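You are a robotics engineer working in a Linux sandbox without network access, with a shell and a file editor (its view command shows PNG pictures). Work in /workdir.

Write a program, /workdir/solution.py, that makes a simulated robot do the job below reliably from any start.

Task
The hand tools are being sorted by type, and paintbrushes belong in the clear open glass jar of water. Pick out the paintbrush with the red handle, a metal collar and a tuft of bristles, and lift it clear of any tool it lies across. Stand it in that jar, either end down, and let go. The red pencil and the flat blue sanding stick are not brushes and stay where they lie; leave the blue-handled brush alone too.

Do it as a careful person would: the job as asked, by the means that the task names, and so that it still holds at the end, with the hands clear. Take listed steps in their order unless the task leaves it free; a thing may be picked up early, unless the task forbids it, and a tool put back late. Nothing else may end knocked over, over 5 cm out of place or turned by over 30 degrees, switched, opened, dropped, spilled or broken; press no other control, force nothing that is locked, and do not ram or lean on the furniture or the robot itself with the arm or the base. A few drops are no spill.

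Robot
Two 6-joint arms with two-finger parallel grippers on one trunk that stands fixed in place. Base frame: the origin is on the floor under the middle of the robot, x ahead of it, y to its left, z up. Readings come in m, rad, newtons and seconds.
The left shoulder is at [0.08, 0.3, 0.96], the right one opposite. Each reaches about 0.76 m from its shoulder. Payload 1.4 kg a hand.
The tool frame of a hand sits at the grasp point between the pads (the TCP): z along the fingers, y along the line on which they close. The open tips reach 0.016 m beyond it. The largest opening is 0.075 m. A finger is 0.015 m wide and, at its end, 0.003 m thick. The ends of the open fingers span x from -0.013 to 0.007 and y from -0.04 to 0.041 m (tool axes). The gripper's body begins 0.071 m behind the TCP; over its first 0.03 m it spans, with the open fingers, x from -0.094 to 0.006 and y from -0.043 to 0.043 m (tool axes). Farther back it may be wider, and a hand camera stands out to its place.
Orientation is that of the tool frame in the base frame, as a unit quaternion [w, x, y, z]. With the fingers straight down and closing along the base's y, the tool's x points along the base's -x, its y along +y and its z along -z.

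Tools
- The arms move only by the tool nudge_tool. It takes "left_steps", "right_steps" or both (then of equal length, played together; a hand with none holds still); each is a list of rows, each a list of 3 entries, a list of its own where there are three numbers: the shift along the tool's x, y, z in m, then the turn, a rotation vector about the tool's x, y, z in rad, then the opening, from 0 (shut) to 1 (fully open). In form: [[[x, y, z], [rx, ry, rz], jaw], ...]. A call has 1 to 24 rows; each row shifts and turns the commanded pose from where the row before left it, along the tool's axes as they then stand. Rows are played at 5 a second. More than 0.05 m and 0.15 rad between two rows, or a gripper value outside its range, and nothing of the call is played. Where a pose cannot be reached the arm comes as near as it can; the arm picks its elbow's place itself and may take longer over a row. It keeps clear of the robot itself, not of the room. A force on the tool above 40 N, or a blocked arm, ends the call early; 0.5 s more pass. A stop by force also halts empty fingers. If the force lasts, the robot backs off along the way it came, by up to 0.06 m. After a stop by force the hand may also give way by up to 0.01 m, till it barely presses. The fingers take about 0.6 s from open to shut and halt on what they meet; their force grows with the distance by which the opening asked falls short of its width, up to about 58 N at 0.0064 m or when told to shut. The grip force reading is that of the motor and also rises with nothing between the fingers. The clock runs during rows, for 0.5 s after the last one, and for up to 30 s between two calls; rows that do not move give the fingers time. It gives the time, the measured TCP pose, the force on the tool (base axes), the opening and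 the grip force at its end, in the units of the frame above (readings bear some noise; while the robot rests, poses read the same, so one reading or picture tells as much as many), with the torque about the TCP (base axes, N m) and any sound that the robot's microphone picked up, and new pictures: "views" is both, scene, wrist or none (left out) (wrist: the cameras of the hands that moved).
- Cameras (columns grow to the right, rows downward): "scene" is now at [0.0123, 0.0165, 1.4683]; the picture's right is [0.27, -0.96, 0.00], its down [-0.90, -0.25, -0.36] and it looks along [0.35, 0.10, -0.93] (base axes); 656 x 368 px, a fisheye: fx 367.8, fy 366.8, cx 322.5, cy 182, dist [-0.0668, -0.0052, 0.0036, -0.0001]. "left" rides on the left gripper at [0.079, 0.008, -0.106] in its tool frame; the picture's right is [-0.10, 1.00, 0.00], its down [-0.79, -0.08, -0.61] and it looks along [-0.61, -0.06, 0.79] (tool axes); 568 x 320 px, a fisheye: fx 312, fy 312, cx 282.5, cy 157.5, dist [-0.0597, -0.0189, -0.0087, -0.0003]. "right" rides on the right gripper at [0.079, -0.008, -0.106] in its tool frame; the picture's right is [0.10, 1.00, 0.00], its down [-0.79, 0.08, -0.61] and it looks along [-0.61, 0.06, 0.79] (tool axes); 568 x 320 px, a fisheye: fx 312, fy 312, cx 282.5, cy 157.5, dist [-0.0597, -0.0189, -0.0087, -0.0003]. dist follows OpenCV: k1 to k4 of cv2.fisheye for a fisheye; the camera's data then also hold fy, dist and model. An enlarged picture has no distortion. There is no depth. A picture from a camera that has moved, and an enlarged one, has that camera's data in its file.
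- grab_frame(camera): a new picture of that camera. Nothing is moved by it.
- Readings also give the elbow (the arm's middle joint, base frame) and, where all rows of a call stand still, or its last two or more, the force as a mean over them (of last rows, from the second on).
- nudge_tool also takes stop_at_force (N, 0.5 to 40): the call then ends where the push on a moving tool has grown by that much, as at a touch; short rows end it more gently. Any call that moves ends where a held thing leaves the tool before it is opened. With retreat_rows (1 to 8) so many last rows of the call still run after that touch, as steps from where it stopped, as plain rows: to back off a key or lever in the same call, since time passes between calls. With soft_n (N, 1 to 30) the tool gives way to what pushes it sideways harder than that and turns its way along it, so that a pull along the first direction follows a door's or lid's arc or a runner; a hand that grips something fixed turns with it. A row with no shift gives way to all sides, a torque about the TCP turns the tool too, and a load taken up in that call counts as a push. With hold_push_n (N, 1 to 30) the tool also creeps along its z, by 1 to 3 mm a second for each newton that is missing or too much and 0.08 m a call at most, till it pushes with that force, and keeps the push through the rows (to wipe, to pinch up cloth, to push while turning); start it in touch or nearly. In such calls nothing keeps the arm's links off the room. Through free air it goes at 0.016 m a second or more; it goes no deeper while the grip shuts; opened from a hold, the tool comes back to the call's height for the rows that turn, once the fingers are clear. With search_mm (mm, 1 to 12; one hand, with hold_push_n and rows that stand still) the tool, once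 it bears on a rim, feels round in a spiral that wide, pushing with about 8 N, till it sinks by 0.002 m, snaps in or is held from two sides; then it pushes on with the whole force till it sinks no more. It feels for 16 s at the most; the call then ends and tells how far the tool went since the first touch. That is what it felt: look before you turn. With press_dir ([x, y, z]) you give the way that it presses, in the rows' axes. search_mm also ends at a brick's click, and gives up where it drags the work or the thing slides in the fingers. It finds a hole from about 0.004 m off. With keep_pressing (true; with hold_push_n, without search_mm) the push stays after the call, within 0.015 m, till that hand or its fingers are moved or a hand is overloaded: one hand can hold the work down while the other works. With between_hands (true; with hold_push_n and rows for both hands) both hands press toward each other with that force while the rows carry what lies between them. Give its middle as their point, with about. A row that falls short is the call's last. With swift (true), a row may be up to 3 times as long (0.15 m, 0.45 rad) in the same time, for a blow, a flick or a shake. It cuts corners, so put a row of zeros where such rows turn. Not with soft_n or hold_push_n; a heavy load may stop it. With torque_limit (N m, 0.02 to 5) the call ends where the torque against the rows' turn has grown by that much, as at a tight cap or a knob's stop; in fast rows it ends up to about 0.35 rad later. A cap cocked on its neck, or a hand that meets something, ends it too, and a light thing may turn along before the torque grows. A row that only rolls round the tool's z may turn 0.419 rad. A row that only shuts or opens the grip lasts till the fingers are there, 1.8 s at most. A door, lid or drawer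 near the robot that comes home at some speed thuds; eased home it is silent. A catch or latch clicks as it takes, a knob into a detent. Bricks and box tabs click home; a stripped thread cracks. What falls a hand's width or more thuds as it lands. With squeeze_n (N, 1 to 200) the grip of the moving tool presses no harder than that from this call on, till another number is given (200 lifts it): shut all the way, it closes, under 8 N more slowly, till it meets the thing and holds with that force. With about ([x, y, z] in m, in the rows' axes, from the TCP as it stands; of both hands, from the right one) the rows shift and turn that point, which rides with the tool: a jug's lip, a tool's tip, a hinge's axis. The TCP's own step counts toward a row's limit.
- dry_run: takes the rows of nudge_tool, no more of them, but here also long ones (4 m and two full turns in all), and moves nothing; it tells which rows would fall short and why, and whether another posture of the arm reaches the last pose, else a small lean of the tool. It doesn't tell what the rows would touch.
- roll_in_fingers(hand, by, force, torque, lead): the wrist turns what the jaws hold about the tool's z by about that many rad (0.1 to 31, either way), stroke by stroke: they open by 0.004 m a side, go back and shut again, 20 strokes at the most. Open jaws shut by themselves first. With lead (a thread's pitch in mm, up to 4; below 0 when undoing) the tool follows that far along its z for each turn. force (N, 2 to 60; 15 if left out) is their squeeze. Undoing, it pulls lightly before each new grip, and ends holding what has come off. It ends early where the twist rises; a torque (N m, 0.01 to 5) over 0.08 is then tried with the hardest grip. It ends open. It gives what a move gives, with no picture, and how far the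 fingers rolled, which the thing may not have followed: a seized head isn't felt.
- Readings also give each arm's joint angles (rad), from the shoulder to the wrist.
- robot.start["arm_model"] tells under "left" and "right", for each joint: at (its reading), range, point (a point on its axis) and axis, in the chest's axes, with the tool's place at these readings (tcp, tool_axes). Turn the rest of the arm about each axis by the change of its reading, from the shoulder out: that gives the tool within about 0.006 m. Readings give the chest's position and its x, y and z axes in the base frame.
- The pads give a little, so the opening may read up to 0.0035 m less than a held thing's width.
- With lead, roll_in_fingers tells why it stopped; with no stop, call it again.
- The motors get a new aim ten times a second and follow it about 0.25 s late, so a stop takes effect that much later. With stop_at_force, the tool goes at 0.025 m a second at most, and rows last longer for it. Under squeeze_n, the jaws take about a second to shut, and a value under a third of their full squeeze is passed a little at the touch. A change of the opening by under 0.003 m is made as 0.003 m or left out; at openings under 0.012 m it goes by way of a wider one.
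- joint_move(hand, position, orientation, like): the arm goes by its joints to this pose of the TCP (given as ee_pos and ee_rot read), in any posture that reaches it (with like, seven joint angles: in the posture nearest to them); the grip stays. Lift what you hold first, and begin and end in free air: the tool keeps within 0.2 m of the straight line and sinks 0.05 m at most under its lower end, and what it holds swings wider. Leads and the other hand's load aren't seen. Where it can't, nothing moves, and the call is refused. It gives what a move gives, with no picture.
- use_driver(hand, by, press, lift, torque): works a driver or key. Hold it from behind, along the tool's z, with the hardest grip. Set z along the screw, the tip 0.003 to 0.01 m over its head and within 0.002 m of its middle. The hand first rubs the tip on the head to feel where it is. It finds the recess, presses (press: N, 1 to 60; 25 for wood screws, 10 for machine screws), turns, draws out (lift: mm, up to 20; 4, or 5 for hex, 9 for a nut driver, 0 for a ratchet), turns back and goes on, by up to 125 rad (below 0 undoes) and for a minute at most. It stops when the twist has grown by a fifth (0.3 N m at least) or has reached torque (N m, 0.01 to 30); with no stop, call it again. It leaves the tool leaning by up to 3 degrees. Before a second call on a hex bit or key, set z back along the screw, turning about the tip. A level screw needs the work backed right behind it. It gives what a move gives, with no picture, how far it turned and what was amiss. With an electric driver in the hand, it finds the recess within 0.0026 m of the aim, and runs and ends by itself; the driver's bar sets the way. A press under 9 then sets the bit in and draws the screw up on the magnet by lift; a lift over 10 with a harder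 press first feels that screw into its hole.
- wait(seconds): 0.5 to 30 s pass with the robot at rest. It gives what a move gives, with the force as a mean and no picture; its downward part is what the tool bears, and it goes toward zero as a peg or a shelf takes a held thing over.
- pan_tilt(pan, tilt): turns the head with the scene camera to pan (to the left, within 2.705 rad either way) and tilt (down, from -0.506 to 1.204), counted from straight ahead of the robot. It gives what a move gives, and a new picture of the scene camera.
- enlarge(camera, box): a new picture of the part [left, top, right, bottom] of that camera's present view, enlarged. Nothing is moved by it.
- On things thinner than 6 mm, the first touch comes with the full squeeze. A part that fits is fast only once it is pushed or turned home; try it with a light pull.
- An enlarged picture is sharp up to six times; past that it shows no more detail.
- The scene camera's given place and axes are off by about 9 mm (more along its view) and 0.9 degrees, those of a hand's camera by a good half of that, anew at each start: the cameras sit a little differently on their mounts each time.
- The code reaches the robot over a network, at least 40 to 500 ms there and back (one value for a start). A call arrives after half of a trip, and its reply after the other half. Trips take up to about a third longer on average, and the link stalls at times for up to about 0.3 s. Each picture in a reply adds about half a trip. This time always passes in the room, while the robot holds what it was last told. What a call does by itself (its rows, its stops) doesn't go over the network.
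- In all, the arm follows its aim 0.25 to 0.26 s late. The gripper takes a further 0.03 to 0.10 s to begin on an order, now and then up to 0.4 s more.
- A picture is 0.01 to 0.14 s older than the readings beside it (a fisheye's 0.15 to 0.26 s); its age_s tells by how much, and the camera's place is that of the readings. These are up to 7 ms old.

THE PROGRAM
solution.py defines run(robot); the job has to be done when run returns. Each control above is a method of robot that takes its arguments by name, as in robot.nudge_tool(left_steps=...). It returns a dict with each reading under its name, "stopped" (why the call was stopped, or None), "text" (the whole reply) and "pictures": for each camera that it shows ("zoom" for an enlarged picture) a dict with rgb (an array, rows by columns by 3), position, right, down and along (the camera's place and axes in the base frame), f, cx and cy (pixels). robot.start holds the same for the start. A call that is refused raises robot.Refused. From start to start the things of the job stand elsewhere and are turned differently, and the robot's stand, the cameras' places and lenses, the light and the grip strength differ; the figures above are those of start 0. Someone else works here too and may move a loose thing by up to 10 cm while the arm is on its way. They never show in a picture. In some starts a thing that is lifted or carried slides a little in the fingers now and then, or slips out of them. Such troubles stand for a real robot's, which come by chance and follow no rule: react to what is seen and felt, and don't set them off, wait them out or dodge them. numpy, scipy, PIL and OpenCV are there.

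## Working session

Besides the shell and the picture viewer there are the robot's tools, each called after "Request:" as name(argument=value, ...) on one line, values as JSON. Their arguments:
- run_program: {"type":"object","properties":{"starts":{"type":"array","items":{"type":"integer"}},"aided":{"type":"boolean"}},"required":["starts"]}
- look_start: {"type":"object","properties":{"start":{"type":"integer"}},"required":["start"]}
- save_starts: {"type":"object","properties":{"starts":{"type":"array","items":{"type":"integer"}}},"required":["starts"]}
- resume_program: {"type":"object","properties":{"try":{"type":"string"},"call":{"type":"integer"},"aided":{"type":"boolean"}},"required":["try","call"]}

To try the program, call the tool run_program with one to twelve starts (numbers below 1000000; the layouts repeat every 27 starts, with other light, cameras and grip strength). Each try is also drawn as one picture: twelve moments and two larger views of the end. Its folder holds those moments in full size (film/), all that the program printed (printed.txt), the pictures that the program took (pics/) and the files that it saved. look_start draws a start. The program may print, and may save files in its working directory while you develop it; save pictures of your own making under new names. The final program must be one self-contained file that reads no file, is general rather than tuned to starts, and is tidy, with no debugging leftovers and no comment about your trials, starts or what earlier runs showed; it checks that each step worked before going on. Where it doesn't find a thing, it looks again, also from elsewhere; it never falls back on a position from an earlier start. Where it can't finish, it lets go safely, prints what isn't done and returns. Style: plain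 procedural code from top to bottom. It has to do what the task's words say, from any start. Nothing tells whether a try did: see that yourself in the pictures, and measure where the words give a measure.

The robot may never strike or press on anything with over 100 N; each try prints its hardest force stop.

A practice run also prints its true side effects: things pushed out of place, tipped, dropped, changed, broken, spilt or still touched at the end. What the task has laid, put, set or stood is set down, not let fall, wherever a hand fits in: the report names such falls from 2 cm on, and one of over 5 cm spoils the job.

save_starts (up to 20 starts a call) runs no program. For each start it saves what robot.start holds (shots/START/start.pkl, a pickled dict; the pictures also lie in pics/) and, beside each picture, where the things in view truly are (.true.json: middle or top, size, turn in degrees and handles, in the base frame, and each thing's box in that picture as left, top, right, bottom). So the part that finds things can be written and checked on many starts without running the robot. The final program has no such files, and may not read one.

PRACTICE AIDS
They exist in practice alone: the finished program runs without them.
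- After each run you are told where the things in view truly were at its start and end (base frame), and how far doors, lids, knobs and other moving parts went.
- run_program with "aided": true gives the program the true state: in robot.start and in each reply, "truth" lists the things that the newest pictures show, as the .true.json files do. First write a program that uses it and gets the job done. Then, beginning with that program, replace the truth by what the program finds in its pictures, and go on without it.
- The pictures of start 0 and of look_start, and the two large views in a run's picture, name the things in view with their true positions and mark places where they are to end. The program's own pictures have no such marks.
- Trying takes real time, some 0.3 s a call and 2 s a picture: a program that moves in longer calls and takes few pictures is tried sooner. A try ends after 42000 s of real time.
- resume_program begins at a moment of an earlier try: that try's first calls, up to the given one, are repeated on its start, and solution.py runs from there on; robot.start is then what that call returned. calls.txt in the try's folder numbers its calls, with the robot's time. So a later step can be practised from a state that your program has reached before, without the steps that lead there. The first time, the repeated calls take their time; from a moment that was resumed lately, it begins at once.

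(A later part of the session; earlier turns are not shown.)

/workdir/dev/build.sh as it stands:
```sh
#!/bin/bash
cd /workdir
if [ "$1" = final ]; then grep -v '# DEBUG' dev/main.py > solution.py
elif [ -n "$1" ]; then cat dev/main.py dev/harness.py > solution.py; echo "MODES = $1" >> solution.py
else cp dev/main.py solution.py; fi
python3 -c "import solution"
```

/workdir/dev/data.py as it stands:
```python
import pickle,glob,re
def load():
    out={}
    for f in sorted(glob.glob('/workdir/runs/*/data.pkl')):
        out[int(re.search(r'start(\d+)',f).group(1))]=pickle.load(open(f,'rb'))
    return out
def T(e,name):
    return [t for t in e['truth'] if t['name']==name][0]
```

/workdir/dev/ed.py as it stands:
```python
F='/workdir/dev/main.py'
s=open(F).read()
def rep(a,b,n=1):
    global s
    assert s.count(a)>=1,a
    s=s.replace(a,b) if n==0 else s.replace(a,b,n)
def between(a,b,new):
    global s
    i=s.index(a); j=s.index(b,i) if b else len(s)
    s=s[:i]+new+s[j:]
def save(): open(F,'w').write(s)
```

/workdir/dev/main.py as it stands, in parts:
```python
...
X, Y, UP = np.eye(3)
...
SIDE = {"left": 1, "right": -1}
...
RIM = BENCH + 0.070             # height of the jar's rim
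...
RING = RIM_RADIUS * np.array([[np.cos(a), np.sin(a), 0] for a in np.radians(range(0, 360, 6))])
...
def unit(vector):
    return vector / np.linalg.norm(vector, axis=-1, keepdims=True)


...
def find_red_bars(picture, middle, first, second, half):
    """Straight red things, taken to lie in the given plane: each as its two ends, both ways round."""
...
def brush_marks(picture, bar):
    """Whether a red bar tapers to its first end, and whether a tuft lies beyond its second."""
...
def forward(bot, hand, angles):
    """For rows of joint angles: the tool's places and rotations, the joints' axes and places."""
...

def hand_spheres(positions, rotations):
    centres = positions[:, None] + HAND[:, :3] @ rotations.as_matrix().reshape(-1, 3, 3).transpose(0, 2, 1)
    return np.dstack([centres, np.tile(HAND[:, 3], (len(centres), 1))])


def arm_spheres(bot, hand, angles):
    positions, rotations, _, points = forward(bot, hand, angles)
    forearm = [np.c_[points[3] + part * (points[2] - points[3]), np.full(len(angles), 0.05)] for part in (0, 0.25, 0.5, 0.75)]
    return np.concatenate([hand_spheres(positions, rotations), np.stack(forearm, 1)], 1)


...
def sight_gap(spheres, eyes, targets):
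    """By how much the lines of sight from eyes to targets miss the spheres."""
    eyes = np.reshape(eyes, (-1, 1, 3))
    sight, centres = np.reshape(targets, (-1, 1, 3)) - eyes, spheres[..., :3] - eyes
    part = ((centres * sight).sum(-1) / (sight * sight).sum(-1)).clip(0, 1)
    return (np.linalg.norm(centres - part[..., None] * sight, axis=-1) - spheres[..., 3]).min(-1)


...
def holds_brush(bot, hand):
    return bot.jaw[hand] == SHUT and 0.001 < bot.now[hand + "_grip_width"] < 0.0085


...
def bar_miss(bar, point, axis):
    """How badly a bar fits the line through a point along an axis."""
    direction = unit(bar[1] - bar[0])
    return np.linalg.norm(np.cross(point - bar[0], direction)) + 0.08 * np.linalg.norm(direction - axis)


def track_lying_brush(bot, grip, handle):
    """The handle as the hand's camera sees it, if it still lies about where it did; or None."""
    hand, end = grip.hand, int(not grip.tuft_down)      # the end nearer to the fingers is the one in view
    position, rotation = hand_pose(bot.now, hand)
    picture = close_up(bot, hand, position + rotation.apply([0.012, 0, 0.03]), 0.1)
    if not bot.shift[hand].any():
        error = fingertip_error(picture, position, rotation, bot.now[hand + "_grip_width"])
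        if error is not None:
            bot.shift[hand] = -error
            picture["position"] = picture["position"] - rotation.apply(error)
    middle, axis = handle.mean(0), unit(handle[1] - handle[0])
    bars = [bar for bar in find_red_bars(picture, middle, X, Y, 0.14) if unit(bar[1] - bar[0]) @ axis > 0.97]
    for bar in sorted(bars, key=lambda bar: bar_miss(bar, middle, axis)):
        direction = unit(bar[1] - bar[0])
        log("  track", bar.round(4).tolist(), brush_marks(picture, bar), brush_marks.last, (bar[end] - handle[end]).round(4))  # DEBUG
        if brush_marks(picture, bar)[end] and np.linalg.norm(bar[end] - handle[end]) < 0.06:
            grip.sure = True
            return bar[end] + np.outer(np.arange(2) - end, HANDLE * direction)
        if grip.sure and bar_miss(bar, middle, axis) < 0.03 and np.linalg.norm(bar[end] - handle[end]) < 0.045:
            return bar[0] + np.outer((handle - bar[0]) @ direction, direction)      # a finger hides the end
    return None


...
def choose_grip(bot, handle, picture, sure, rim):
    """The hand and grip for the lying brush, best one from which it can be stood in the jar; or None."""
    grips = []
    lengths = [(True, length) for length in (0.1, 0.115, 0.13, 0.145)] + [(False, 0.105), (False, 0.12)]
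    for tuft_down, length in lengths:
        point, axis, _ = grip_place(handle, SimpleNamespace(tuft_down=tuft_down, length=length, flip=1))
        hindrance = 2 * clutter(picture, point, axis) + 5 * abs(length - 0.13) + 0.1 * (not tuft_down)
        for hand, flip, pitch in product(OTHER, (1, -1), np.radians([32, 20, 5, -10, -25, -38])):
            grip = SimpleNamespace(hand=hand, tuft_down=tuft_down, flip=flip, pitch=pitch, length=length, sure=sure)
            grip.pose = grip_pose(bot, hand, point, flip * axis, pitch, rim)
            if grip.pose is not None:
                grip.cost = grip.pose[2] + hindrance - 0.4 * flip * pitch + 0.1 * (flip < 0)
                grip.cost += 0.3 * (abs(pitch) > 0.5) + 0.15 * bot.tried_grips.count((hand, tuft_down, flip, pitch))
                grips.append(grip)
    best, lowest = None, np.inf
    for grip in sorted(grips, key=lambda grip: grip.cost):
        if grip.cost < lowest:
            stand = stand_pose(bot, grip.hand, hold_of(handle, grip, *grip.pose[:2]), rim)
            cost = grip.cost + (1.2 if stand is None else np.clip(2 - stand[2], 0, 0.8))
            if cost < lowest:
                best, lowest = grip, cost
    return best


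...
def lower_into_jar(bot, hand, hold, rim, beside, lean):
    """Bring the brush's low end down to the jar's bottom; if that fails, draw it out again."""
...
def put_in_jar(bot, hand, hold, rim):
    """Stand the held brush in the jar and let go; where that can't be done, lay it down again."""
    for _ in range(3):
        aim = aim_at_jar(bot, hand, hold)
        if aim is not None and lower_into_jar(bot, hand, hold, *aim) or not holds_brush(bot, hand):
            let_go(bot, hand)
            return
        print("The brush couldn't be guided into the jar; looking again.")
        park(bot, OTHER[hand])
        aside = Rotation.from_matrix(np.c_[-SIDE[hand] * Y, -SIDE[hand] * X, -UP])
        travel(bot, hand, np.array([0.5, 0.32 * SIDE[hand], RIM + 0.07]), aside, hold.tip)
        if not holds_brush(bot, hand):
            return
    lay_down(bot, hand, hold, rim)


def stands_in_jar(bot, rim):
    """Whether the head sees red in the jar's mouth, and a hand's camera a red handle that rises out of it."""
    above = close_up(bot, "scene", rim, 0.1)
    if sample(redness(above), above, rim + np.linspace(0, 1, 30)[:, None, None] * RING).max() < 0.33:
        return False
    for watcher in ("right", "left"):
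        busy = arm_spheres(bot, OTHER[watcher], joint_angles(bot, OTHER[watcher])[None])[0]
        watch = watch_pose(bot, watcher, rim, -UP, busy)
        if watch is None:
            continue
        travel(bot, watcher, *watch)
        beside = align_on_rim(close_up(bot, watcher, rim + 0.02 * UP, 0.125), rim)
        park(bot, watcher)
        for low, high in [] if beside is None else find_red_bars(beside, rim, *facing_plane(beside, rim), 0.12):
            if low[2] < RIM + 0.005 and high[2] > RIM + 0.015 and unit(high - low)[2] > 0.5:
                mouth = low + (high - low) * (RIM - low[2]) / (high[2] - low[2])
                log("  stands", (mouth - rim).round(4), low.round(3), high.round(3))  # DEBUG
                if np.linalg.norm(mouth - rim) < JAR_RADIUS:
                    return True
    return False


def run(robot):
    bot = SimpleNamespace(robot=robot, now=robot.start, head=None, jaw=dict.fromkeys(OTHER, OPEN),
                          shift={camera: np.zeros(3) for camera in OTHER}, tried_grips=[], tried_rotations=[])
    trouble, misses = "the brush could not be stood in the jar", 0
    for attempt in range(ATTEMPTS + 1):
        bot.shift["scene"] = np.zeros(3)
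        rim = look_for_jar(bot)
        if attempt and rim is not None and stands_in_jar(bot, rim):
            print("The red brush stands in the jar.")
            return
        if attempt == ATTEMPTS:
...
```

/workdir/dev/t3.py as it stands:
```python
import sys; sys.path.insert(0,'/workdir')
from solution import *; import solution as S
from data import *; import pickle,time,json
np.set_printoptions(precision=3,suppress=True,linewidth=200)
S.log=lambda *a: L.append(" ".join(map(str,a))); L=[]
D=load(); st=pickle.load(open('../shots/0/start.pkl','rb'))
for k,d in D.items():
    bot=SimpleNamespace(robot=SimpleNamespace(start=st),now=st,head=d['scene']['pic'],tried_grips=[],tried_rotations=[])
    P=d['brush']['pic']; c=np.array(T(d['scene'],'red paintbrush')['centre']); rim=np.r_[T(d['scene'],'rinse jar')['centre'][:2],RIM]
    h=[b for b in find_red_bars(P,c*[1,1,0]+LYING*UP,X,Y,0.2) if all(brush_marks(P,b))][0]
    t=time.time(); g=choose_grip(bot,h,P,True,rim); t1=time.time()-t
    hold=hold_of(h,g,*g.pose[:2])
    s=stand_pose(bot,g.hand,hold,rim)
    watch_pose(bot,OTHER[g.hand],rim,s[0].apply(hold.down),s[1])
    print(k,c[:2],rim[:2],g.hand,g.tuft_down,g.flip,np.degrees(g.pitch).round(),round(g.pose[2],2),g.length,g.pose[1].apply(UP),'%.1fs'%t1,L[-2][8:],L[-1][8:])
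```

```bash
cd /workdir/dev; python3 - <<'E'
from ed import *
rep("""np.linspace(0, 1, 30)[:, None, None] * RING).max() < 0.33:""","""np.linspace(0, 1, 30)[:, None, None] * RING).max() < 0.14:""")
rep("""    bars = [bar for bar in find_red_bars(picture, middle, X, Y, 0.14) if unit(bar[1] - bar[0]) @ axis > 0.97]
""","""    bars = [bar for bar in find_red_bars(picture, middle, X, Y, 0.14)
            if unit(bar[1] - bar[0]) @ axis > 0.97 and np.linalg.norm(bar[end] - handle[end]) < 0.06]
""")
rep("""        if brush_marks(picture, bar)[end] and np.linalg.norm(bar[end] - handle[end]) < 0.06:""","""        if brush_marks(picture, bar)[end]:""")
rep("""        if grip.sure and bar_miss(bar, middle, axis) < 0.03 and np.linalg.norm(bar[end] - handle[end]) < 0.045:""","""        if grip.sure and bar_miss(bar, middle, axis) < 0.03:""")
rep("""0.15 * bot.tried_grips.count""","""0.3 * bot.tried_grips.count""")
save()
E
cd ..; dev/build.sh '["lift","carry","hover"]'
```

```text
(no output)
```

Request:
run_program(starts=[103,107], aided=true)

```text
start 103: the program ran to its end; ended at 174 s after 123 calls; force stops 0; side effects: none; picture: runs/017_start103/film.png
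truly, at the start (base frame, m): red paintbrush middle [0.62, 0.098, 0.809], turned -90.0 degrees; rinse jar middle [0.625, -0.192, 0.836], turned -148.0 degrees; pencil middle [0.51, 0.12, 0.804], turned -80.0 degrees; sanding stick middle [0.62, 0.1, 0.803], turned -20.0 degrees
truly, at the end (base frame, m): red paintbrush middle [0.64, -0.212, 0.874], turned -60.0 degrees; rinse jar middle [0.625, -0.192, 0.836], turned -148.0 degrees; pencil middle [0.51, 0.12, 0.804], turned -80.0 degrees
truly, parts that move: tweezers leg turns from 4 (shut) to 0 (open) degrees: 4.2 at the start, 4.2 to 4.2 on the way, 4.2 at the end; airbrush trigger slides from 0 (shut) to 4 (open) mm: -0 at the start, -0 to -0 on the way, -0 at the end; airbrush power button slides from 0 (shut) to 2 (open) mm: -0 at the start, -0 to -0 on the way, -0 at the end
MODE carry
The brush couldn't be guided into the jar; looking again.
The red brush stands in the jar.

start 107: the program ran to its end; ended at 116 s after 84 calls; force stops 0; side effects: none; picture: runs/017_start107/film.png
truly, at the start (base frame, m): red paintbrush middle [0.57, 0.148, 0.809], turned -90.0 degrees; rinse jar middle [0.506, -0.183, 0.836], turned 138.0 degrees; pencil middle [0.46, 0.17, 0.804], turned -80.0 degrees; sanding stick middle [0.57, 0.15, 0.803], turned -20.0 degrees; lilac tape piece middle [0.811, -0.328, 0.807], its own corners [[0.789, -0.311, 0.813], [0.79, -0.347, 0.813], [0.835, -0.345, 0.806], [0.833, -0.309, 0.806]], 100% lying open; lilac tape piece middle [0.813, -0.28, 0.807], its own corners [[0.793, -0.26, 0.812], [0.79, -0.296, 0.813], [0.835, -0.3, 0.806], [0.837, -0.264, 0.806]], 100% lying open; lilac tape piece middle [0.812, -0.231, 0.807], its own corners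 [[0.79, -0.214, 0.813], [0.791, -0.25, 0.812], [0.836, -0.248, 0.806], [0.834, -0.212, 0.806]], 100% lying open
truly, at the end (base frame, m): red paintbrush middle [0.508, -0.158, 0.874], turned 90.0 degrees; rinse jar middle [0.506, -0.183, 0.836], turned 138.0 degrees; pencil middle [0.46, 0.17, 0.804], turned -80.0 degrees; sanding stick middle [0.568, 0.149, 0.803], turned -20.0 degrees
truly, parts that move: tweezers leg turns from 4 (shut) to 0 (open) degrees: 4.2 at the start, 4.2 to 4.2 on the way, 4.2 at the end
MODE carry
The red brush stands in the jar.
```

```bash
cd /workdir; dev/build.sh '["slide","lateslide"]'
```

```text
(no output)
```

Request:
run_program(starts=[110,111,112,113,114,115,116,117], aided=true)

```text
start 110: the program ran to its end; ended at 79 s after 56 calls; force stops 0; side effects: none; picture: runs/018_start110/film.png
truly, at the start (base frame, m): red paintbrush middle [0.62, 0.148, 0.809], turned -90.0 degrees; rinse jar middle [0.675, -0.086, 0.836], turned 140.0 degrees; pencil middle [0.51, 0.17, 0.804], turned -80.0 degrees; sanding stick middle [0.62, 0.15, 0.803], turned -20.0 degrees
truly, at the end (base frame, m): red paintbrush middle [0.668, -0.062, 0.874], turned -92.0 degrees; rinse jar middle [0.675, -0.086, 0.836], turned 140.0 degrees; pencil middle [0.51, 0.17, 0.804], turned -80.0 degrees; sanding stick middle [0.62, 0.15, 0.803], turned -20.0 degrees
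truly, parts that move: tweezers leg turns from 4 (shut) to 0 (open) degrees: 4.2 at the start, 4.2 to 4.2 on the way, 4.2 at the end; airbrush power button slides from 0 (shut) to 2 (open) mm: -0 at the start, -0 to -0 on the way, -0 at the end; airbrush trigger slides from 0 (shut) to 4 (open) mm: -0 at the start, -0 to -0 on the way, -0 at the end
MODE lateslide
FAKE slide -4 0.008
The red brush stands in the jar.

start 111: the program ran to its end; ended at 69 s after 54 calls; force stops 0; side effects: none; picture: runs/018_start111/film.png
truly, at the start (base frame, m): red paintbrush middle [0.62, 0.098, 0.809], turned -90.0 degrees; rinse jar middle [0.506, -0.091, 0.836], turned 151.0 degrees; pencil middle [0.51, 0.12, 0.804], turned -80.0 degrees; sanding stick middle [0.62, 0.1, 0.803], turned -20.0 degrees
truly, at the end (base frame, m): red paintbrush middle [0.525, -0.076, 0.873], turned -141.0 degrees; rinse jar middle [0.506, -0.091, 0.836], turned 151.0 degrees; pencil middle [0.51, 0.12, 0.804], turned -80.0 degrees
MODE slide
FAKE slide 12 0.001
The red brush stands in the jar.

start 112: the program ran to its end; ended at 89 s after 63 calls; force stops 0; side effects: none; picture: runs/018_start112/film.png
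truly, at the start (base frame, m): red paintbrush middle [0.62, 0.148, 0.809], turned -90.0 degrees; rinse jar middle [0.481, -0.055, 0.836], turned 163.0 degrees; pencil middle [0.51, 0.17, 0.804], turned -80.0 degrees; sanding stick middle [0.62, 0.15, 0.803], turned -20.0 degrees
truly, at the end (base frame, m): red paintbrush middle [0.505, -0.051, 0.873], turned -170.0 degrees; rinse jar middle [0.481, -0.055, 0.836], turned 163.0 degrees; pencil middle [0.51, 0.17, 0.804], turned -80.0 degrees; sanding stick middle [0.618, 0.15, 0.803], turned -20.0 degrees
MODE slide
FAKE slide -17 0.005
The brush couldn't be guided into the jar; looking again.
The red brush stands in the jar.

start 113: the program ran to its end; ended at 74 s after 56 calls; force stops 0; side effects: none; picture: runs/018_start113/film.png
truly, at the start (base frame, m): red paintbrush middle [0.62, 0.148, 0.809], turned -90.0 degrees; rinse jar middle [0.589, -0.162, 0.836], turned -14.0 degrees; pencil middle [0.51, 0.17, 0.804], turned -80.0 degrees; sanding stick middle [0.62, 0.15, 0.803], turned -20.0 degrees
truly, at the end (base frame, m): red paintbrush middle [0.594, -0.138, 0.874], turned -88.0 degrees; rinse jar middle [0.589, -0.162, 0.836], turned -14.0 degrees; pencil middle [0.51, 0.17, 0.804], turned -80.0 degrees; sanding stick middle [0.615, 0.15, 0.803], turned -20.0 degrees
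truly, parts that move: tweezers leg turns from 4 (shut) to 0 (open) degrees: 4.2 at the start, 4.2 to 4.2 on the way, 4.2 at the end
MODE lateslide
FAKE slide 6 0.011
The red brush stands in the jar.

start 114: the program ran to its end; ended at 85 s after 56 calls; force stops 0; side effects: none; picture: runs/018_start114/film.png
truly, at the start (base frame, m): red paintbrush middle [0.57, 0.098, 0.809], turned -90.0 degrees; rinse jar middle [0.553, -0.217, 0.836], turned 176.0 degrees; pencil middle [0.46, 0.12, 0.804], turned -80.0 degrees; sanding stick middle [0.57, 0.1, 0.803], turned -20.0 degrees; lilac tape piece middle [0.812, -0.281, 0.807], its own corners [[0.79, -0.264, 0.813], [0.791, -0.3, 0.812], [0.836, -0.298, 0.806], [0.834, -0.262, 0.806]], 100% lying open; lilac tape piece middle [0.813, -0.33, 0.807], its own corners [[0.793, -0.31, 0.812], [0.79, -0.346, 0.813], [0.835, -0.35, 0.806], [0.837, -0.314, 0.806]], 100% lying open; lilac tape piece middle [0.811, -0.378, 0.807], its own corners [[0.789, -0.361, 0.813], [0.79, -0.397, 0.813], [0.835, -0.395, 0.806], [0.833, -0.359, 0.806]], 100% lying open
truly, at the end (base frame, m): red paintbrush middle [0.57, -0.199, 0.873], turned -131.0 degrees; rinse jar middle [0.553, -0.217, 0.836], turned 176.0 degrees; pencil middle [0.46, 0.12, 0.804], turned -80.0 degrees; sanding stick middle [0.57, 0.1, 0.803], turned -20.0 degrees
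truly, parts that move: airbrush power button slides from 0 (shut) to 2 (open) mm: -0 at the start, -0 to -0 on the way, -0 at the end; airbrush trigger slides from 0 (shut) to 4 (open) mm: -0 at the start, -0 to -0 on the way, -0 at the end; tweezers leg turns from 4 (shut) to 0 (open) degrees: 4.2 at the start, 4.2 to 4.2 on the way, 4.2 at the end
MODE slide
FAKE slide -12 -0.003
The red brush stands in the jar.

start 115: the program ran to its end; ended at 74 s after 59 calls; force stops 0; side effects: none; picture: runs/018_start115/film.png
truly, at the start (base frame, m): red paintbrush middle [0.62, 0.148, 0.809], turned -90.0 degrees; rinse jar middle [0.508, 0.01, 0.836], turned -3.0 degrees; pencil middle [0.51, 0.17, 0.804], turned -80.0 degrees; sanding stick middle [0.62, 0.15, 0.803], turned -20.0 degrees
truly, at the end (base frame, m): red paintbrush middle [0.532, 0.009, 0.873], turned 180.0 degrees; rinse jar middle [0.508, 0.01, 0.836], turned -3.0 degrees; pencil middle [0.51, 0.17, 0.804], turned -80.0 degrees; sanding stick middle [0.62, 0.15, 0.803], turned -20.0 degrees
truly, parts that move: holder arm turns from -100 (shut) to 100 (open) degrees: 0 at the start, 0 to 0 on the way, 0 at the end
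MODE slide
FAKE slide 12 0.004
The red brush stands in the jar.

start 116: the program ran to its end; ended at 96 s after 53 calls; force stops 0; side effects: none; picture: runs/018_start116/film.png
truly, at the start (base frame, m): red paintbrush middle [0.57, 0.148, 0.809], turned -90.0 degrees; rinse jar middle [0.551, -0.137, 0.836], turned -157.0 degrees; pencil middle [0.46, 0.17, 0.804], turned -80.0 degrees; sanding stick middle [0.57, 0.15, 0.803], turned -20.0 degrees; lilac tape piece middle [0.811, -0.328, 0.807], its own corners [[0.789, -0.311, 0.813], [0.79, -0.347, 0.813], [0.835, -0.345, 0.806], [0.833, -0.309, 0.806]], 100% lying open; lilac tape piece middle [0.813, -0.28, 0.807], its own corners [[0.793, -0.26, 0.812], [0.79, -0.296, 0.813], [0.835, -0.3, 0.806], [0.837, -0.264, 0.806]], 100% lying open; lilac tape piece middle [0.812, -0.231, 0.807], its own corners [[0.79, -0.214, 0.813], [0.791, -0.25, 0.812], [0.836, -0.248, 0.806], [0.834, -0.212, 0.806]], 100% lying open
truly, at the end (base frame, m): red paintbrush middle [0.557, -0.112, 0.874], turned -125.0 degrees; rinse jar middle [0.551, -0.137, 0.836], turned -157.0 degrees; pencil middle [0.46, 0.17, 0.804], turned -80.0 degrees; sanding stick middle [0.57, 0.15, 0.803], turned -20.0 degrees
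truly, parts that move: tweezers leg turns from 4 (shut) to 0 (open) degrees: 4.2 at the start, 4.2 to 4.2 on the way, 4.2 at the end; airbrush power button slides from 0 (shut) to 2 (open) mm: -0 at the start, -0 to -0 on the way, -0 at the end; airbrush trigger slides from 0 (shut) to 4 (open) mm: -0 at the start, -0 to -0 on the way, -0 at the end
MODE lateslide
FAKE slide -5 0.008
The red brush stands in the jar.

start 117: the program ran to its end; ended at 88 s after 59 calls; force stops 0; side effects: none; picture: runs/018_start117/film.png
truly, at the start (base frame, m): red paintbrush middle [0.57, 0.098, 0.809], turned -90.0 degrees; rinse jar middle [0.474, -0.151, 0.836], turned -132.0 degrees; pencil middle [0.46, 0.12, 0.804], turned -80.0 degrees; sanding stick middle [0.57, 0.1, 0.803], turned -20.0 degrees; lilac tape piece middle [0.812, -0.281, 0.807], its own corners [[0.79, -0.264, 0.813], [0.791, -0.3, 0.812], [0.836, -0.298, 0.806], [0.834, -0.262, 0.806]], 100% lying open; lilac tape piece middle [0.813, -0.33, 0.807], its own corners [[0.793, -0.31, 0.812], [0.79, -0.346, 0.813], [0.835, -0.35, 0.806], [0.837, -0.314, 0.806]], 100% lying open; lilac tape piece middle [0.811, -0.378, 0.807], its own corners [[0.789, -0.361, 0.813], [0.79, -0.397, 0.813], [0.835, -0.395, 0.806], [0.833, -0.359, 0.806]], 100% lying open
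truly, at the end (base frame, m): red paintbrush middle [0.496, -0.14, 0.873], turned -143.0 degrees; rinse jar middle [0.474, -0.151, 0.836], turned -132.0 degrees; pencil middle [0.46, 0.12, 0.804], turned -80.0 degrees; sanding stick middle [0.57, 0.1, 0.803], turned -20.0 degrees
MODE lateslide
FAKE slide 3 -0.004
The red brush stands in the jar.
```

```bash
cd /workdir; dev/build.sh final; wc -l solution.py; awk 'length>120 {print FILENAME": "FNR": "length}' solution.py; python3 -m pyflakes solution.py 2>&1 | head; grep -n -i "debug\|log(\|truth\|open(\|pickle" solution.py; sed -n 36,50p solution.py; sed -n 283,300p solution.py
```

```text
855 solution.py
solution.py: 257: 126
solution.py: 316: 122
solution.py: 341: 131
solution.py: 354: 121
solution.py: 453: 122
solution.py: 566: 127
solution.py: 601: 121
solution.py: 612: 124
solution.py: 618: 126
python3.13: No module named pyflakes
82:    mix = np.log(cv2.GaussianBlur(picture["rgb"].astype(np.float32), (0, 0), 0.7) + 10) @ np.float32(weights)
# Spheres that enclose a hand (x, y, z, radius in its tool frame), the fingertips first.
HAND = np.array([
    [0, 0, 0.002, 0.014], [-0.022, 0, -0.035, 0.03], [-0.044, 0, -0.09, 0.04],
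    [-0.08, 0.03, -0.085, 0.024], [-0.08, -0.03, -0.085, 0.024],
    [-0.008, 0.03, -0.085, 0.024], [-0.008, -0.03, -0.085, 0.024],
    [0.085, 0, -0.114, 0.018], [0.055, 0, -0.12, 0.01], [0.025, 0, -0.126, 0.01],
    [-0.044, 0, -0.166, 0.055]])


# ---------------------------------------------------------------- pictures

def unit(vector):
    return vector / np.linalg.norm(vector, axis=-1, keepdims=True)



def joint_angles(bot, hand):
    return np.array(bot.now[hand + "_joint angles"])[JOINTS]


def play(bot, hand, steps, **options):
    """Play (shift, turn) steps with the jaws as last set; False if the robot stopped them."""
    rows = [[list(map(float, shift)), list(map(float, turn)), bot.jaw[hand]] for shift, turn in steps]
    for first in range(0, len(rows), 24):
        try:
            bot.now = bot.robot.nudge_tool(**{hand + "_steps": rows[first:first + 24]}, **options)
        except bot.robot.Refused as refusal:
            print(f"A move of the {hand} hand was refused: {refusal}")
            return False
        if bot.now["stopped"]:
            print(f"The {hand} hand was stopped: {bot.now['stopped']}")
            return False
    return True
```

```bash
cd /workdir; for n in 257 316 341 354 453 566 601 612 618; do sed -n "${n}p" solution.py; done; python3 - <<'E'
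import ast,collections
src=open('/workdir/solution.py').read(); t=ast.parse(src)
names=collections.Counter(n.id for n in ast.walk(t) if isinstance(n,ast.Name) and isinstance(n.ctx,ast.Load))
for n in t.body:
    if isinstance(n,ast.FunctionDef):
        if not names[n.name]: print('unused fn',n.name)
        loads={m.id for m in ast.walk(n) if isinstance(m,ast.Name) and isinstance(m.ctx,ast.Load)}
        stores={m.id for m in ast.walk(n) if isinstance(m,ast.Name) and isinstance(m.ctx,ast.Store)}|{a.arg for a in n.args.args}
        u=stores-loads-{'_'}
        if u: print(n.name,u)
    elif isinstance(n,ast.Assign):
        for m in ast.walk(n.targets[0]):
            if isinstance(m,ast.Name) and not names[m.id]: print('unused const',m.id)
E
```

```text
    forearm = [np.c_[points[3] + part * (points[2] - points[3]), np.full(len(angles), 0.05)] for part in (0, 0.25, 0.5, 0.75)]
            steps.append(((rotation * Rotation.from_rotvec(turn * row / count)).inv().apply(shift / count), turn / count))
        positions, rotations, _, _ = forward(bot, hand, start + part * (goal - start) - rise * np.sin(np.pi * part) * np.eye(6)[1])
    return positions * [1, 1, 0] + (RIM + 0.08) * UP + 0.04 * unit(([0.06, 0.3 * SIDE[hand], 0] - positions) * [1, 1, 0])
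        bars = [bar for bar in find_red_bars(overview, middle, X, Y, 0.26)[::2] if np.linalg.norm(bar[1] - bar[0]) > 0.04]
    cost = (np.interp(np.abs(rolls), [0, 0.3, 0.6], [0, 0.3, 2.1]) + np.interp(room, [0.1, 0.2, 0.3, 0.5], [0.9, 0.2, 0.06, 0])
    score = np.minimum(room, 0.6) + 25 * np.minimum(view, 0.02) + np.minimum(broadside, 0.8) + 10 * np.minimum(gap, 0.03)
    cameras = Rotation.from_matrix(np.stack([rights, np.cross(sights, rights), sights], 2)) * Rotation.from_rotvec(-0.2 * X)
    apart = (np.linalg.norm(spheres[:, :, None, :3] - busy[:, :3], axis=-1) - spheres[:, :, None, 3] - busy[:, 3]).min((1, 2))
```

```bash
cd /workdir/dev; cp main.py main_v3.py; python3 - <<'E'
from ed import *
rep("""    forearm = [np.c_[points[3] + part * (points[2] - points[3]), np.full(len(angles), 0.05)] for part in (0, 0.25, 0.5, 0.75)]
""","""    elbows, wrists = points[2:4]
    forearm = [np.c_[wrists + part * (elbows - wrists), np.full(len(angles), 0.05)] for part in (0, 0.25, 0.5, 0.75)]
""")
rep("""            steps.append(((rotation * Rotation.from_rotvec(turn * row / count)).inv().apply(shift / count), turn / count))
""","""            tool = rotation * Rotation.from_rotvec(turn * row / count)
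            steps.append((tool.inv().apply(shift / count), turn / count))
""")
rep("""        positions, rotations, _, _ = forward(bot, hand, start + part * (goal - start) - rise * np.sin(np.pi * part) * np.eye(6)[1])
""","""        angles = start + part * (goal - start) - rise * np.sin(np.pi * part) * np.eye(6)[1]
        positions, rotations, _, _ = forward(bot, hand, angles)
""")
rep("""    return positions * [1, 1, 0] + (RIM + 0.08) * UP + 0.04 * unit(([0.06, 0.3 * SIDE[hand], 0] - positions) * [1, 1, 0])
""","""    inward = unit(([0.06, 0.3 * SIDE[hand], 0] - positions) * [1, 1, 0])
    return positions * [1, 1, 0] + (RIM + 0.08) * UP + 0.04 * inward
""")
rep("""        bars = [bar for bar in find_red_bars(overview, middle, X, Y, 0.26)[::2] if np.linalg.norm(bar[1] - bar[0]) > 0.04]
""","""        bars = [bar for bar in find_red_bars(overview, middle, X, Y, 0.26)[::2]
                if np.linalg.norm(bar[1] - bar[0]) > 0.04]
""")
rep("""    cost = (np.interp(np.abs(rolls), [0, 0.3, 0.6], [0, 0.3, 2.1]) + np.interp(room, [0.1, 0.2, 0.3, 0.5], [0.9, 0.2, 0.06, 0])
""","""    cost = (np.interp(np.abs(rolls), [0, 0.3, 0.6], [0, 0.3, 2.1])
            + np.interp(room, [0.1, 0.2, 0.3, 0.5], [0.9, 0.2, 0.06, 0])
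""")
rep("""    score = np.minimum(room, 0.6) + 25 * np.minimum(view, 0.02) + np.minimum(broadside, 0.8) + 10 * np.minimum(gap, 0.03)
""","""    score = (np.minimum(room, 0.6) + 25 * np.minimum(view, 0.02) + np.minimum(broadside, 0.8)
             + 10 * np.minimum(gap, 0.03))
""")
rep("""    cameras = Rotation.from_matrix(np.stack([rights, np.cross(sights, rights), sights], 2)) * Rotation.from_rotvec(-0.2 * X)
    rotations = cameras * Rotation.from_matrix(np.array([mount["right"], mount["down"], mount["along"]]))
""","""    cameras = Rotation.from_matrix(np.stack([rights, np.cross(sights, rights), sights], 2))
    tool_in_camera = Rotation.from_matrix(np.array([mount["right"], mount["down"], mount["along"]]))
    rotations = cameras * Rotation.from_rotvec(-0.2 * X) * tool_in_camera
""")
rep("""    apart = (np.linalg.norm(spheres[:, :, None, :3] - busy[:, :3], axis=-1) - spheres[:, :, None, 3] - busy[:, 3]).min((1, 2))
    view = np.min([sight_gap(busy, eyes, rim), sight_gap(busy, eyes, target),
                   sight_gap(spheres, bot.head["position"], rim), sight_gap(spheres, bot.head["position"], target)], 0)
    crossing = np.abs(unit(target - eyes) @ unit(np.cross(down, target - bot.head["position"])))
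""","""    distances = np.linalg.norm(spheres[:, :, None, :3] - busy[:, :3], axis=-1)
    apart, head = (distances - spheres[:, :, None, 3] - busy[:, 3]).min((1, 2)), bot.head["position"]
    view = np.min([sight_gap(busy, eyes, rim), sight_gap(busy, eyes, target),
                   sight_gap(spheres, head, rim), sight_gap(spheres, head, target)], 0)
    crossing = np.abs(unit(target - eyes) @ unit(np.cross(down, target - head)))
""")
rep("""        if aim is not None and lower_into_jar(bot, hand, hold, *aim) or not holds_brush(bot, hand):
""","""        lowered = aim is not None and lower_into_jar(bot, hand, hold, *aim)
        if lowered or not holds_brush(bot, hand):
""")
rep("""def run(robot):
    bot = SimpleNamespace(""","""def run(robot):
    # The latest readings and head picture, the jaws as set, each camera's correction, and what has been attempted.
    bot = SimpleNamespace(""")
rep("""def hand_spheres(positions, rotations):
""","""def hand_spheres(positions, rotations):
    \"\"\"For each tool pose, the spheres round the hand.\"\"\"
""")
rep("""def arm_spheres(bot, hand, angles):
""","""def arm_spheres(bot, hand, angles):
    \"\"\"For each row of joint angles, the spheres round hand and forearm.\"\"\"
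""")
save()
E
cd ..; dev/build.sh final; awk 'length>120 {print FILENAME": "FNR": "length}' solution.py; cd dev; python3 t3.py 2>&1 | tail -8; cd ..; tail -45 solution.py; md5sum solution.py
```

```text
Traceback (most recent call last):
  File "/workdir/dev/t3.py", line 15, in <module>
    print(k,c[:2],rim[:2],g.hand,g.tuft_down,g.flip,np.degrees(g.pitch).round(),round(g.pose[2],2),g.length,g.pose[1].apply(UP),'%.1fs'%t1,L[-2][8:],L[-1][8:])
                                                                                                                                           ~^^^^
IndexError: list index out of range
        busy = arm_spheres(bot, OTHER[watcher], joint_angles(bot, OTHER[watcher])[None])[0]
        watch = watch_pose(bot, watcher, rim, -UP, busy)
        if watch is None:
            continue
        travel(bot, watcher, *watch)
        beside = align_on_rim(close_up(bot, watcher, rim + 0.02 * UP, 0.125), rim)
        park(bot, watcher)
        for low, high in [] if beside is None else find_red_bars(beside, rim, *facing_plane(beside, rim), 0.12):
            if low[2] < RIM + 0.005 and high[2] > RIM + 0.015 and unit(high - low)[2] > 0.5:
                mouth = low + (high - low) * (RIM - low[2]) / (high[2] - low[2])
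                if np.linalg.norm(mouth - rim) < JAR_RADIUS:
                    return True
    return False


def run(robot):
    # The latest readings and head picture, the jaws as set, each camera's correction, and what has been attempted.
    bot = SimpleNamespace(robot=robot, now=robot.start, head=None, jaw=dict.fromkeys(OTHER, OPEN),
                          shift={camera: np.zeros(3) for camera in OTHER}, tried_grips=[], tried_rotations=[])
    trouble, misses = "the brush could not be stood in the jar", 0
    for attempt in range(ATTEMPTS + 1):
        bot.shift["scene"] = np.zeros(3)
        rim = look_for_jar(bot)
        if attempt and rim is not None and stands_in_jar(bot, rim):
            print("The red brush stands in the jar.")
            return
        if attempt == ATTEMPTS:
            break
        found = None if rim is None else look_for_brush(bot)
        grip = None if found is None else choose_grip(bot, *found, rim)
        if grip is None:
            misses += 1
            if misses == 3:
                trouble = "the jar wasn't found" if rim is None else "the brush wasn't found within reach"
                break
        else:
            bot.tried_grips.append((grip.hand, grip.tuft_down, grip.flip, grip.pitch))
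            hold = pick_up(bot, grip, found[0], rim)
            if hold is not None:
                put_in_jar(bot, grip.hand, hold, rim)
            else:
                set_jaws(bot, grip.hand, STRADDLE)
        for hand in OTHER:
            park(bot, hand)
    print(f"Not done: {trouble}.")
31a2e95a4b8c692e85e72ed4710f3f07  solution.py
```

Request:
run_program(starts=[1000,1001,1002,1003,1004,1005,1006,1007,1008,1009,1010,1011])

```text
start 1000: the program ran to its end; ended at 90 s after 52 calls; force stops 0; side effects: none; picture: runs/019_start1000/film.png
truly, at the start (base frame, m): red paintbrush middle [0.57, 0.098, 0.809], turned -90.0 degrees; rinse jar middle [0.47, -0.061, 0.836], turned -45.0 degrees; pencil middle [0.46, 0.12, 0.804], turned -80.0 degrees; sanding stick middle [0.57, 0.1, 0.803], turned -20.0 degrees; lilac tape piece middle [0.812, -0.281, 0.807], its own corners [[0.79, -0.264, 0.813], [0.791, -0.3, 0.812], [0.836, -0.298, 0.806], [0.834, -0.262, 0.806]], 100% lying open; lilac tape piece middle [0.813, -0.33, 0.807], its own corners [[0.793, -0.31, 0.812], [0.79, -0.346, 0.813], [0.835, -0.35, 0.806], [0.837, -0.314, 0.806]], 100% lying open; lilac tape piece middle [0.811, -0.378, 0.807], its own corners [[0.789, -0.361, 0.813], [0.79, -0.397, 0.813], [0.835, -0.395, 0.806], [0.833, -0.359, 0.806]], 100% lying open
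truly, at the end (base frame, m): red paintbrush middle [0.492, -0.052, 0.873], turned -157.0 degrees; rinse jar middle [0.47, -0.061, 0.836], turned -46.0 degrees; pencil middle [0.46, 0.12, 0.804], turned -80.0 degrees; sanding stick middle [0.567, 0.1, 0.803], turned -20.0 degrees
The red brush stands in the jar.

start 1001: the program ran to its end; ended at 70 s after 51 calls; force stops 0; side effects: none; picture: runs/019_start1001/film.png
truly, at the start (base frame, m): red paintbrush middle [0.62, 0.148, 0.809], turned -90.0 degrees; rinse jar middle [0.675, -0.086, 0.836], turned 140.0 degrees; pencil middle [0.51, 0.17, 0.804], turned -80.0 degrees; sanding stick middle [0.62, 0.15, 0.803], turned -20.0 degrees
truly, at the end (base frame, m): red paintbrush middle [0.673, -0.062, 0.873], turned -82.0 degrees; rinse jar middle [0.675, -0.086, 0.836], turned 140.0 degrees; pencil middle [0.51, 0.17, 0.804], turned -80.0 degrees; sanding stick middle [0.617, 0.15, 0.803], turned -20.0 degrees
truly, parts that move: tweezers leg turns from 4 (shut) to 0 (open) degrees: 4.2 at the start, 4.2 to 4.2 on the way, 4.2 at the end; airbrush power button slides from 0 (shut) to 2 (open) mm: -0 at the start, -0 to -0 on the way, -0 at the end; airbrush trigger slides from 0 (shut) to 4 (open) mm: -0 at the start, -0 to -0 on the way, -0 at the end
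The red brush stands in the jar.

start 1002: the program ran to its end; ended at 77 s after 51 calls; force stops 0; side effects: none; picture: runs/019_start1002/film.png
truly, at the start (base frame, m): red paintbrush middle [0.62, 0.098, 0.809], turned -90.0 degrees; rinse jar middle [0.506, -0.091, 0.836], turned 151.0 degrees; pencil middle [0.51, 0.12, 0.804], turned -80.0 degrees; sanding stick middle [0.62, 0.1, 0.803], turned -20.0 degrees
truly, at the end (base frame, m): red paintbrush middle [0.528, -0.081, 0.873], turned -158.0 degrees; rinse jar middle [0.506, -0.091, 0.836], turned 151.0 degrees; pencil middle [0.51, 0.12, 0.804], turned -80.0 degrees
The red brush stands in the jar.

start 1003: the program ran to its end; ended at 86 s after 52 calls; force stops 0; side effects: none; picture: runs/019_start1003/film.png
truly, at the start (base frame, m): red paintbrush middle [0.62, 0.148, 0.809], turned -90.0 degrees; rinse jar middle [0.481, -0.055, 0.836], turned 163.0 degrees; pencil middle [0.51, 0.17, 0.804], turned -80.0 degrees; sanding stick middle [0.62, 0.15, 0.803], turned -20.0 degrees
truly, at the end (base frame, m): red paintbrush middle [0.504, -0.049, 0.873], turned -164.0 degrees; rinse jar middle [0.481, -0.055, 0.836], turned 163.0 degrees; pencil middle [0.51, 0.17, 0.804], turned -80.0 degrees; sanding stick middle [0.617, 0.149, 0.803], turned -20.0 degrees
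The red brush stands in the jar.

start 1004: the program ran to its end; ended at 75 s after 54 calls; force stops 0; side effects: none; picture: runs/019_start1004/film.png
truly, at the start (base frame, m): red paintbrush middle [0.62, 0.148, 0.809], turned -90.0 degrees; rinse jar middle [0.589, -0.162, 0.836], turned -14.0 degrees; pencil middle [0.51, 0.17, 0.804], turned -80.0 degrees; sanding stick middle [0.62, 0.15, 0.803], turned -20.0 degrees
truly, at the end (base frame, m): red paintbrush middle [0.603, -0.143, 0.873], turned -122.0 degrees; rinse jar middle [0.589, -0.162, 0.836], turned -14.0 degrees; pencil middle [0.51, 0.17, 0.804], turned -80.0 degrees; sanding stick middle [0.62, 0.15, 0.803], turned -20.0 degrees
truly, parts that move: tweezers leg turns from 4 (shut) to 0 (open) degrees: 4.2 at the start, 4.2 to 4.2 on the way, 4.2 at the end; airbrush power button slides from 0 (shut) to 2 (open) mm: -0 at the start, -0 to -0 on the way, -0 at the end
The red brush stands in the jar.

start 1005: the program ran to its end; ended at 87 s after 52 calls; force stops 0; side effects: none; picture: runs/019_start1005/film.png
truly, at the start (base frame, m): red paintbrush middle [0.57, 0.098, 0.809], turned -90.0 degrees; rinse jar middle [0.553, -0.217, 0.836], turned 176.0 degrees; pencil middle [0.46, 0.12, 0.804], turned -80.0 degrees; sanding stick middle [0.57, 0.1, 0.803], turned -20.0 degrees; lilac tape piece middle [0.812, -0.281, 0.807], its own corners [[0.79, -0.264, 0.813], [0.791, -0.3, 0.812], [0.836, -0.298, 0.806], [0.834, -0.262, 0.806]], 100% lying open; lilac tape piece middle [0.813, -0.33, 0.807], its own corners [[0.793, -0.31, 0.812], [0.79, -0.346, 0.813], [0.835, -0.35, 0.806], [0.837, -0.314, 0.806]], 100% lying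 open; lilac tape piece middle [0.811, -0.378, 0.807], its own corners [[0.789, -0.361, 0.813], [0.79, -0.397, 0.813], [0.835, -0.395, 0.806], [0.833, -0.359, 0.806]], 100% lying open
truly, at the end (base frame, m): red paintbrush middle [0.567, -0.198, 0.873], turned -123.0 degrees; rinse jar middle [0.553, -0.217, 0.836], turned 176.0 degrees; pencil middle [0.46, 0.12, 0.804], turned -80.0 degrees; sanding stick middle [0.57, 0.1, 0.803], turned -20.0 degrees
truly, parts that move: tweezers leg turns from 4 (shut) to 0 (open) degrees: 4.2 at the start, 4.2 to 4.2 on the way, 4.2 at the end; airbrush power button slides from 0 (shut) to 2 (open) mm: -0 at the start, -0 to -0 on the way, -0 at the end; airbrush trigger slides from 0 (shut) to 4 (open) mm: -0 at the start, -0 to -0 on the way, -0 at the end
The red brush stands in the jar.

start 1006: the program ran to its end; ended at 71 s after 51 calls; force stops 0; side effects: none; picture: runs/019_start1006/film.png
truly, at the start (base frame, m): red paintbrush middle [0.62, 0.148, 0.809], turned -90.0 degrees; rinse jar middle [0.508, 0.01, 0.836], turned -3.0 degrees; pencil middle [0.51, 0.17, 0.804], turned -80.0 degrees; sanding stick middle [0.62, 0.15, 0.803], turned -20.0 degrees
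truly, at the end (base frame, m): red paintbrush middle [0.53, 0.02, 0.873], turned -157.0 degrees; rinse jar middle [0.508, 0.01, 0.836], turned -3.0 degrees; pencil middle [0.51, 0.17, 0.804], turned -80.0 degrees; sanding stick middle [0.614, 0.151, 0.803], turned -20.0 degrees
The red brush stands in the jar.

start 1007: the program ran to its end; ended at 78 s after 51 calls; force stops 0; side effects: none; picture: runs/019_start1007/film.png
truly, at the start (base frame, m): red paintbrush middle [0.57, 0.148, 0.809], turned -90.0 degrees; rinse jar middle [0.551, -0.137, 0.836], turned -157.0 degrees; pencil middle [0.46, 0.17, 0.804], turned -80.0 degrees; sanding stick middle [0.57, 0.15, 0.803], turned -20.0 degrees; lilac tape piece middle [0.811, -0.328, 0.807], its own corners [[0.789, -0.311, 0.813], [0.79, -0.347, 0.813], [0.835, -0.345, 0.806], [0.833, -0.309, 0.806]], 100% lying open; lilac tape piece middle [0.813, -0.28, 0.807], its own corners [[0.793, -0.26, 0.812], [0.79, -0.296, 0.813], [0.835, -0.3, 0.806], [0.837, -0.264, 0.806]], 100% lying open; lilac tape piece middle [0.812, -0.231, 0.807], its own corners [[0.79, -0.214, 0.813], [0.791, -0.25, 0.812], [0.836, -0.248, 0.806], [0.834, -0.212, 0.806]], 100% lying open
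truly, at the end (base frame, m): red paintbrush middle [0.559, -0.114, 0.873], turned -116.0 degrees; rinse jar middle [0.551, -0.137, 0.836], turned -157.0 degrees; pencil middle [0.46, 0.17, 0.804], turned -80.0 degrees; sanding stick middle [0.57, 0.15, 0.803], turned -20.0 degrees
truly, parts that move: airbrush power button slides from 0 (shut) to 2 (open) mm: -0 at the start, -0 to -0 on the way, -0 at the end; airbrush trigger slides from 0 (shut) to 4 (open) mm: -0 at the start, -0 to -0 on the way, -0 at the end; tweezers leg turns from 4 (shut) to 0 (open) degrees: 4.2 at the start, 4.2 to 4.2 on the way, 4.2 at the end
The red brush stands in the jar.

start 1008: the program ran to its end; ended at 83 s after 57 calls; force stops 0; side effects: none; picture: runs/019_start1008/film.png
truly, at the start (base frame, m): red paintbrush middle [0.57, 0.098, 0.809], turned -90.0 degrees; rinse jar middle [0.474, -0.151, 0.836], turned -132.0 degrees; pencil middle [0.46, 0.12, 0.804], turned -80.0 degrees; sanding stick middle [0.57, 0.1, 0.803], turned -20.0 degrees; lilac tape piece middle [0.812, -0.281, 0.807], its own corners [[0.79, -0.264, 0.813], [0.791, -0.3, 0.812], [0.836, -0.298, 0.806], [0.834, -0.262, 0.806]], 100% lying open; lilac tape piece middle [0.813, -0.33, 0.807], its own corners [[0.793, -0.31, 0.812], [0.79, -0.346, 0.813], [0.835, -0.35, 0.806], [0.837, -0.314, 0.806]], 100% lying open; lilac tape piece middle [0.811, -0.378, 0.807], its own corners [[0.789, -0.361, 0.813], [0.79, -0.397, 0.813], [0.835, -0.395, 0.806], [0.833, -0.359, 0.806]], 100% lying open
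truly, at the end (base frame, m): red paintbrush middle [0.496, -0.14, 0.873], turned -151.0 degrees; rinse jar middle [0.474, -0.151, 0.836], turned -132.0 degrees; pencil middle [0.46, 0.12, 0.804], turned -80.0 degrees; sanding stick middle [0.57, 0.1, 0.803], turned -20.0 degrees
The red brush stands in the jar.

start 1009: the program ran to its end; ended at 85 s after 51 calls; force stops 0; side effects: none; picture: runs/019_start1009/film.png
truly, at the start (base frame, m): red paintbrush middle [0.62, 0.098, 0.809], turned -90.0 degrees; rinse jar middle [0.536, -0.093, 0.836], turned -90.0 degrees; pencil middle [0.51, 0.12, 0.804], turned -80.0 degrees; sanding stick middle [0.62, 0.1, 0.803], turned -20.0 degrees
truly, at the end (base frame, m): red paintbrush middle [0.555, -0.077, 0.873], turned -137.0 degrees; rinse jar middle [0.536, -0.093, 0.836], turned -90.0 degrees; pencil middle [0.51, 0.12, 0.804], turned -80.0 degrees
The red brush stands in the jar.

start 1010: the program ran to its end; ended at 89 s after 51 calls; force stops 0; side effects: none; picture: runs/019_start1010/film.png
truly, at the start (base frame, m): red paintbrush middle [0.62, 0.098, 0.809], turned -90.0 degrees; rinse jar middle [0.618, -0.084, 0.836], turned -36.0 degrees; pencil middle [0.51, 0.12, 0.804], turned -80.0 degrees; sanding stick middle [0.62, 0.1, 0.803], turned -20.0 degrees
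truly, at the end (base frame, m): red paintbrush middle [0.628, -0.062, 0.873], turned -113.0 degrees; rinse jar middle [0.618, -0.084, 0.836], turned -36.0 degrees; pencil middle [0.51, 0.12, 0.804], turned -80.0 degrees
truly, parts that move: tweezers leg turns from 4 (shut) to 0 (open) degrees: 4.2 at the start, 4.2 to 4.2 on the way, 4.2 at the end
The red brush stands in the jar.

start 1011: the program ran to its end; ended at 89 s after 53 calls; force stops 0; side effects: none; picture: runs/019_start1011/film.png
truly, at the start (base frame, m): red paintbrush middle [0.57, 0.098, 0.809], turned -90.0 degrees; rinse jar middle [0.466, -0.135, 0.836], turned 166.0 degrees; pencil middle [0.46, 0.12, 0.804], turned -80.0 degrees; sanding stick middle [0.57, 0.1, 0.803], turned -20.0 degrees; lilac tape piece middle [0.812, -0.281, 0.807], its own corners [[0.79, -0.264, 0.813], [0.791, -0.3, 0.812], [0.836, -0.298, 0.806], [0.834, -0.262, 0.806]], 100% lying open; lilac tape piece middle [0.813, -0.33, 0.807], its own corners [[0.793, -0.31, 0.812], [0.79, -0.346, 0.813], [0.835, -0.35, 0.806], [0.837, -0.314, 0.806]], 100% lying open; lilac tape piece middle [0.811, -0.378, 0.807], its own corners [[0.789, -0.361, 0.813], [0.79, -0.397, 0.813], [0.835, -0.395, 0.806], [0.833, -0.359, 0.806]], 100% lying open
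truly, at the end (base frame, m): red paintbrush middle [0.486, -0.121, 0.873], turned -144.0 degrees; rinse jar middle [0.466, -0.135, 0.836], turned 166.0 degrees; pencil middle [0.46, 0.12, 0.804], turned -80.0 degrees; sanding stick middle [0.57, 0.1, 0.803], turned -20.0 degrees
truly, parts that move: holder arm turns from -100 (shut) to 100 (open) degrees: 0 at the start, 0 to 0 on the way, 0 at the end
The red brush stands in the jar.
```

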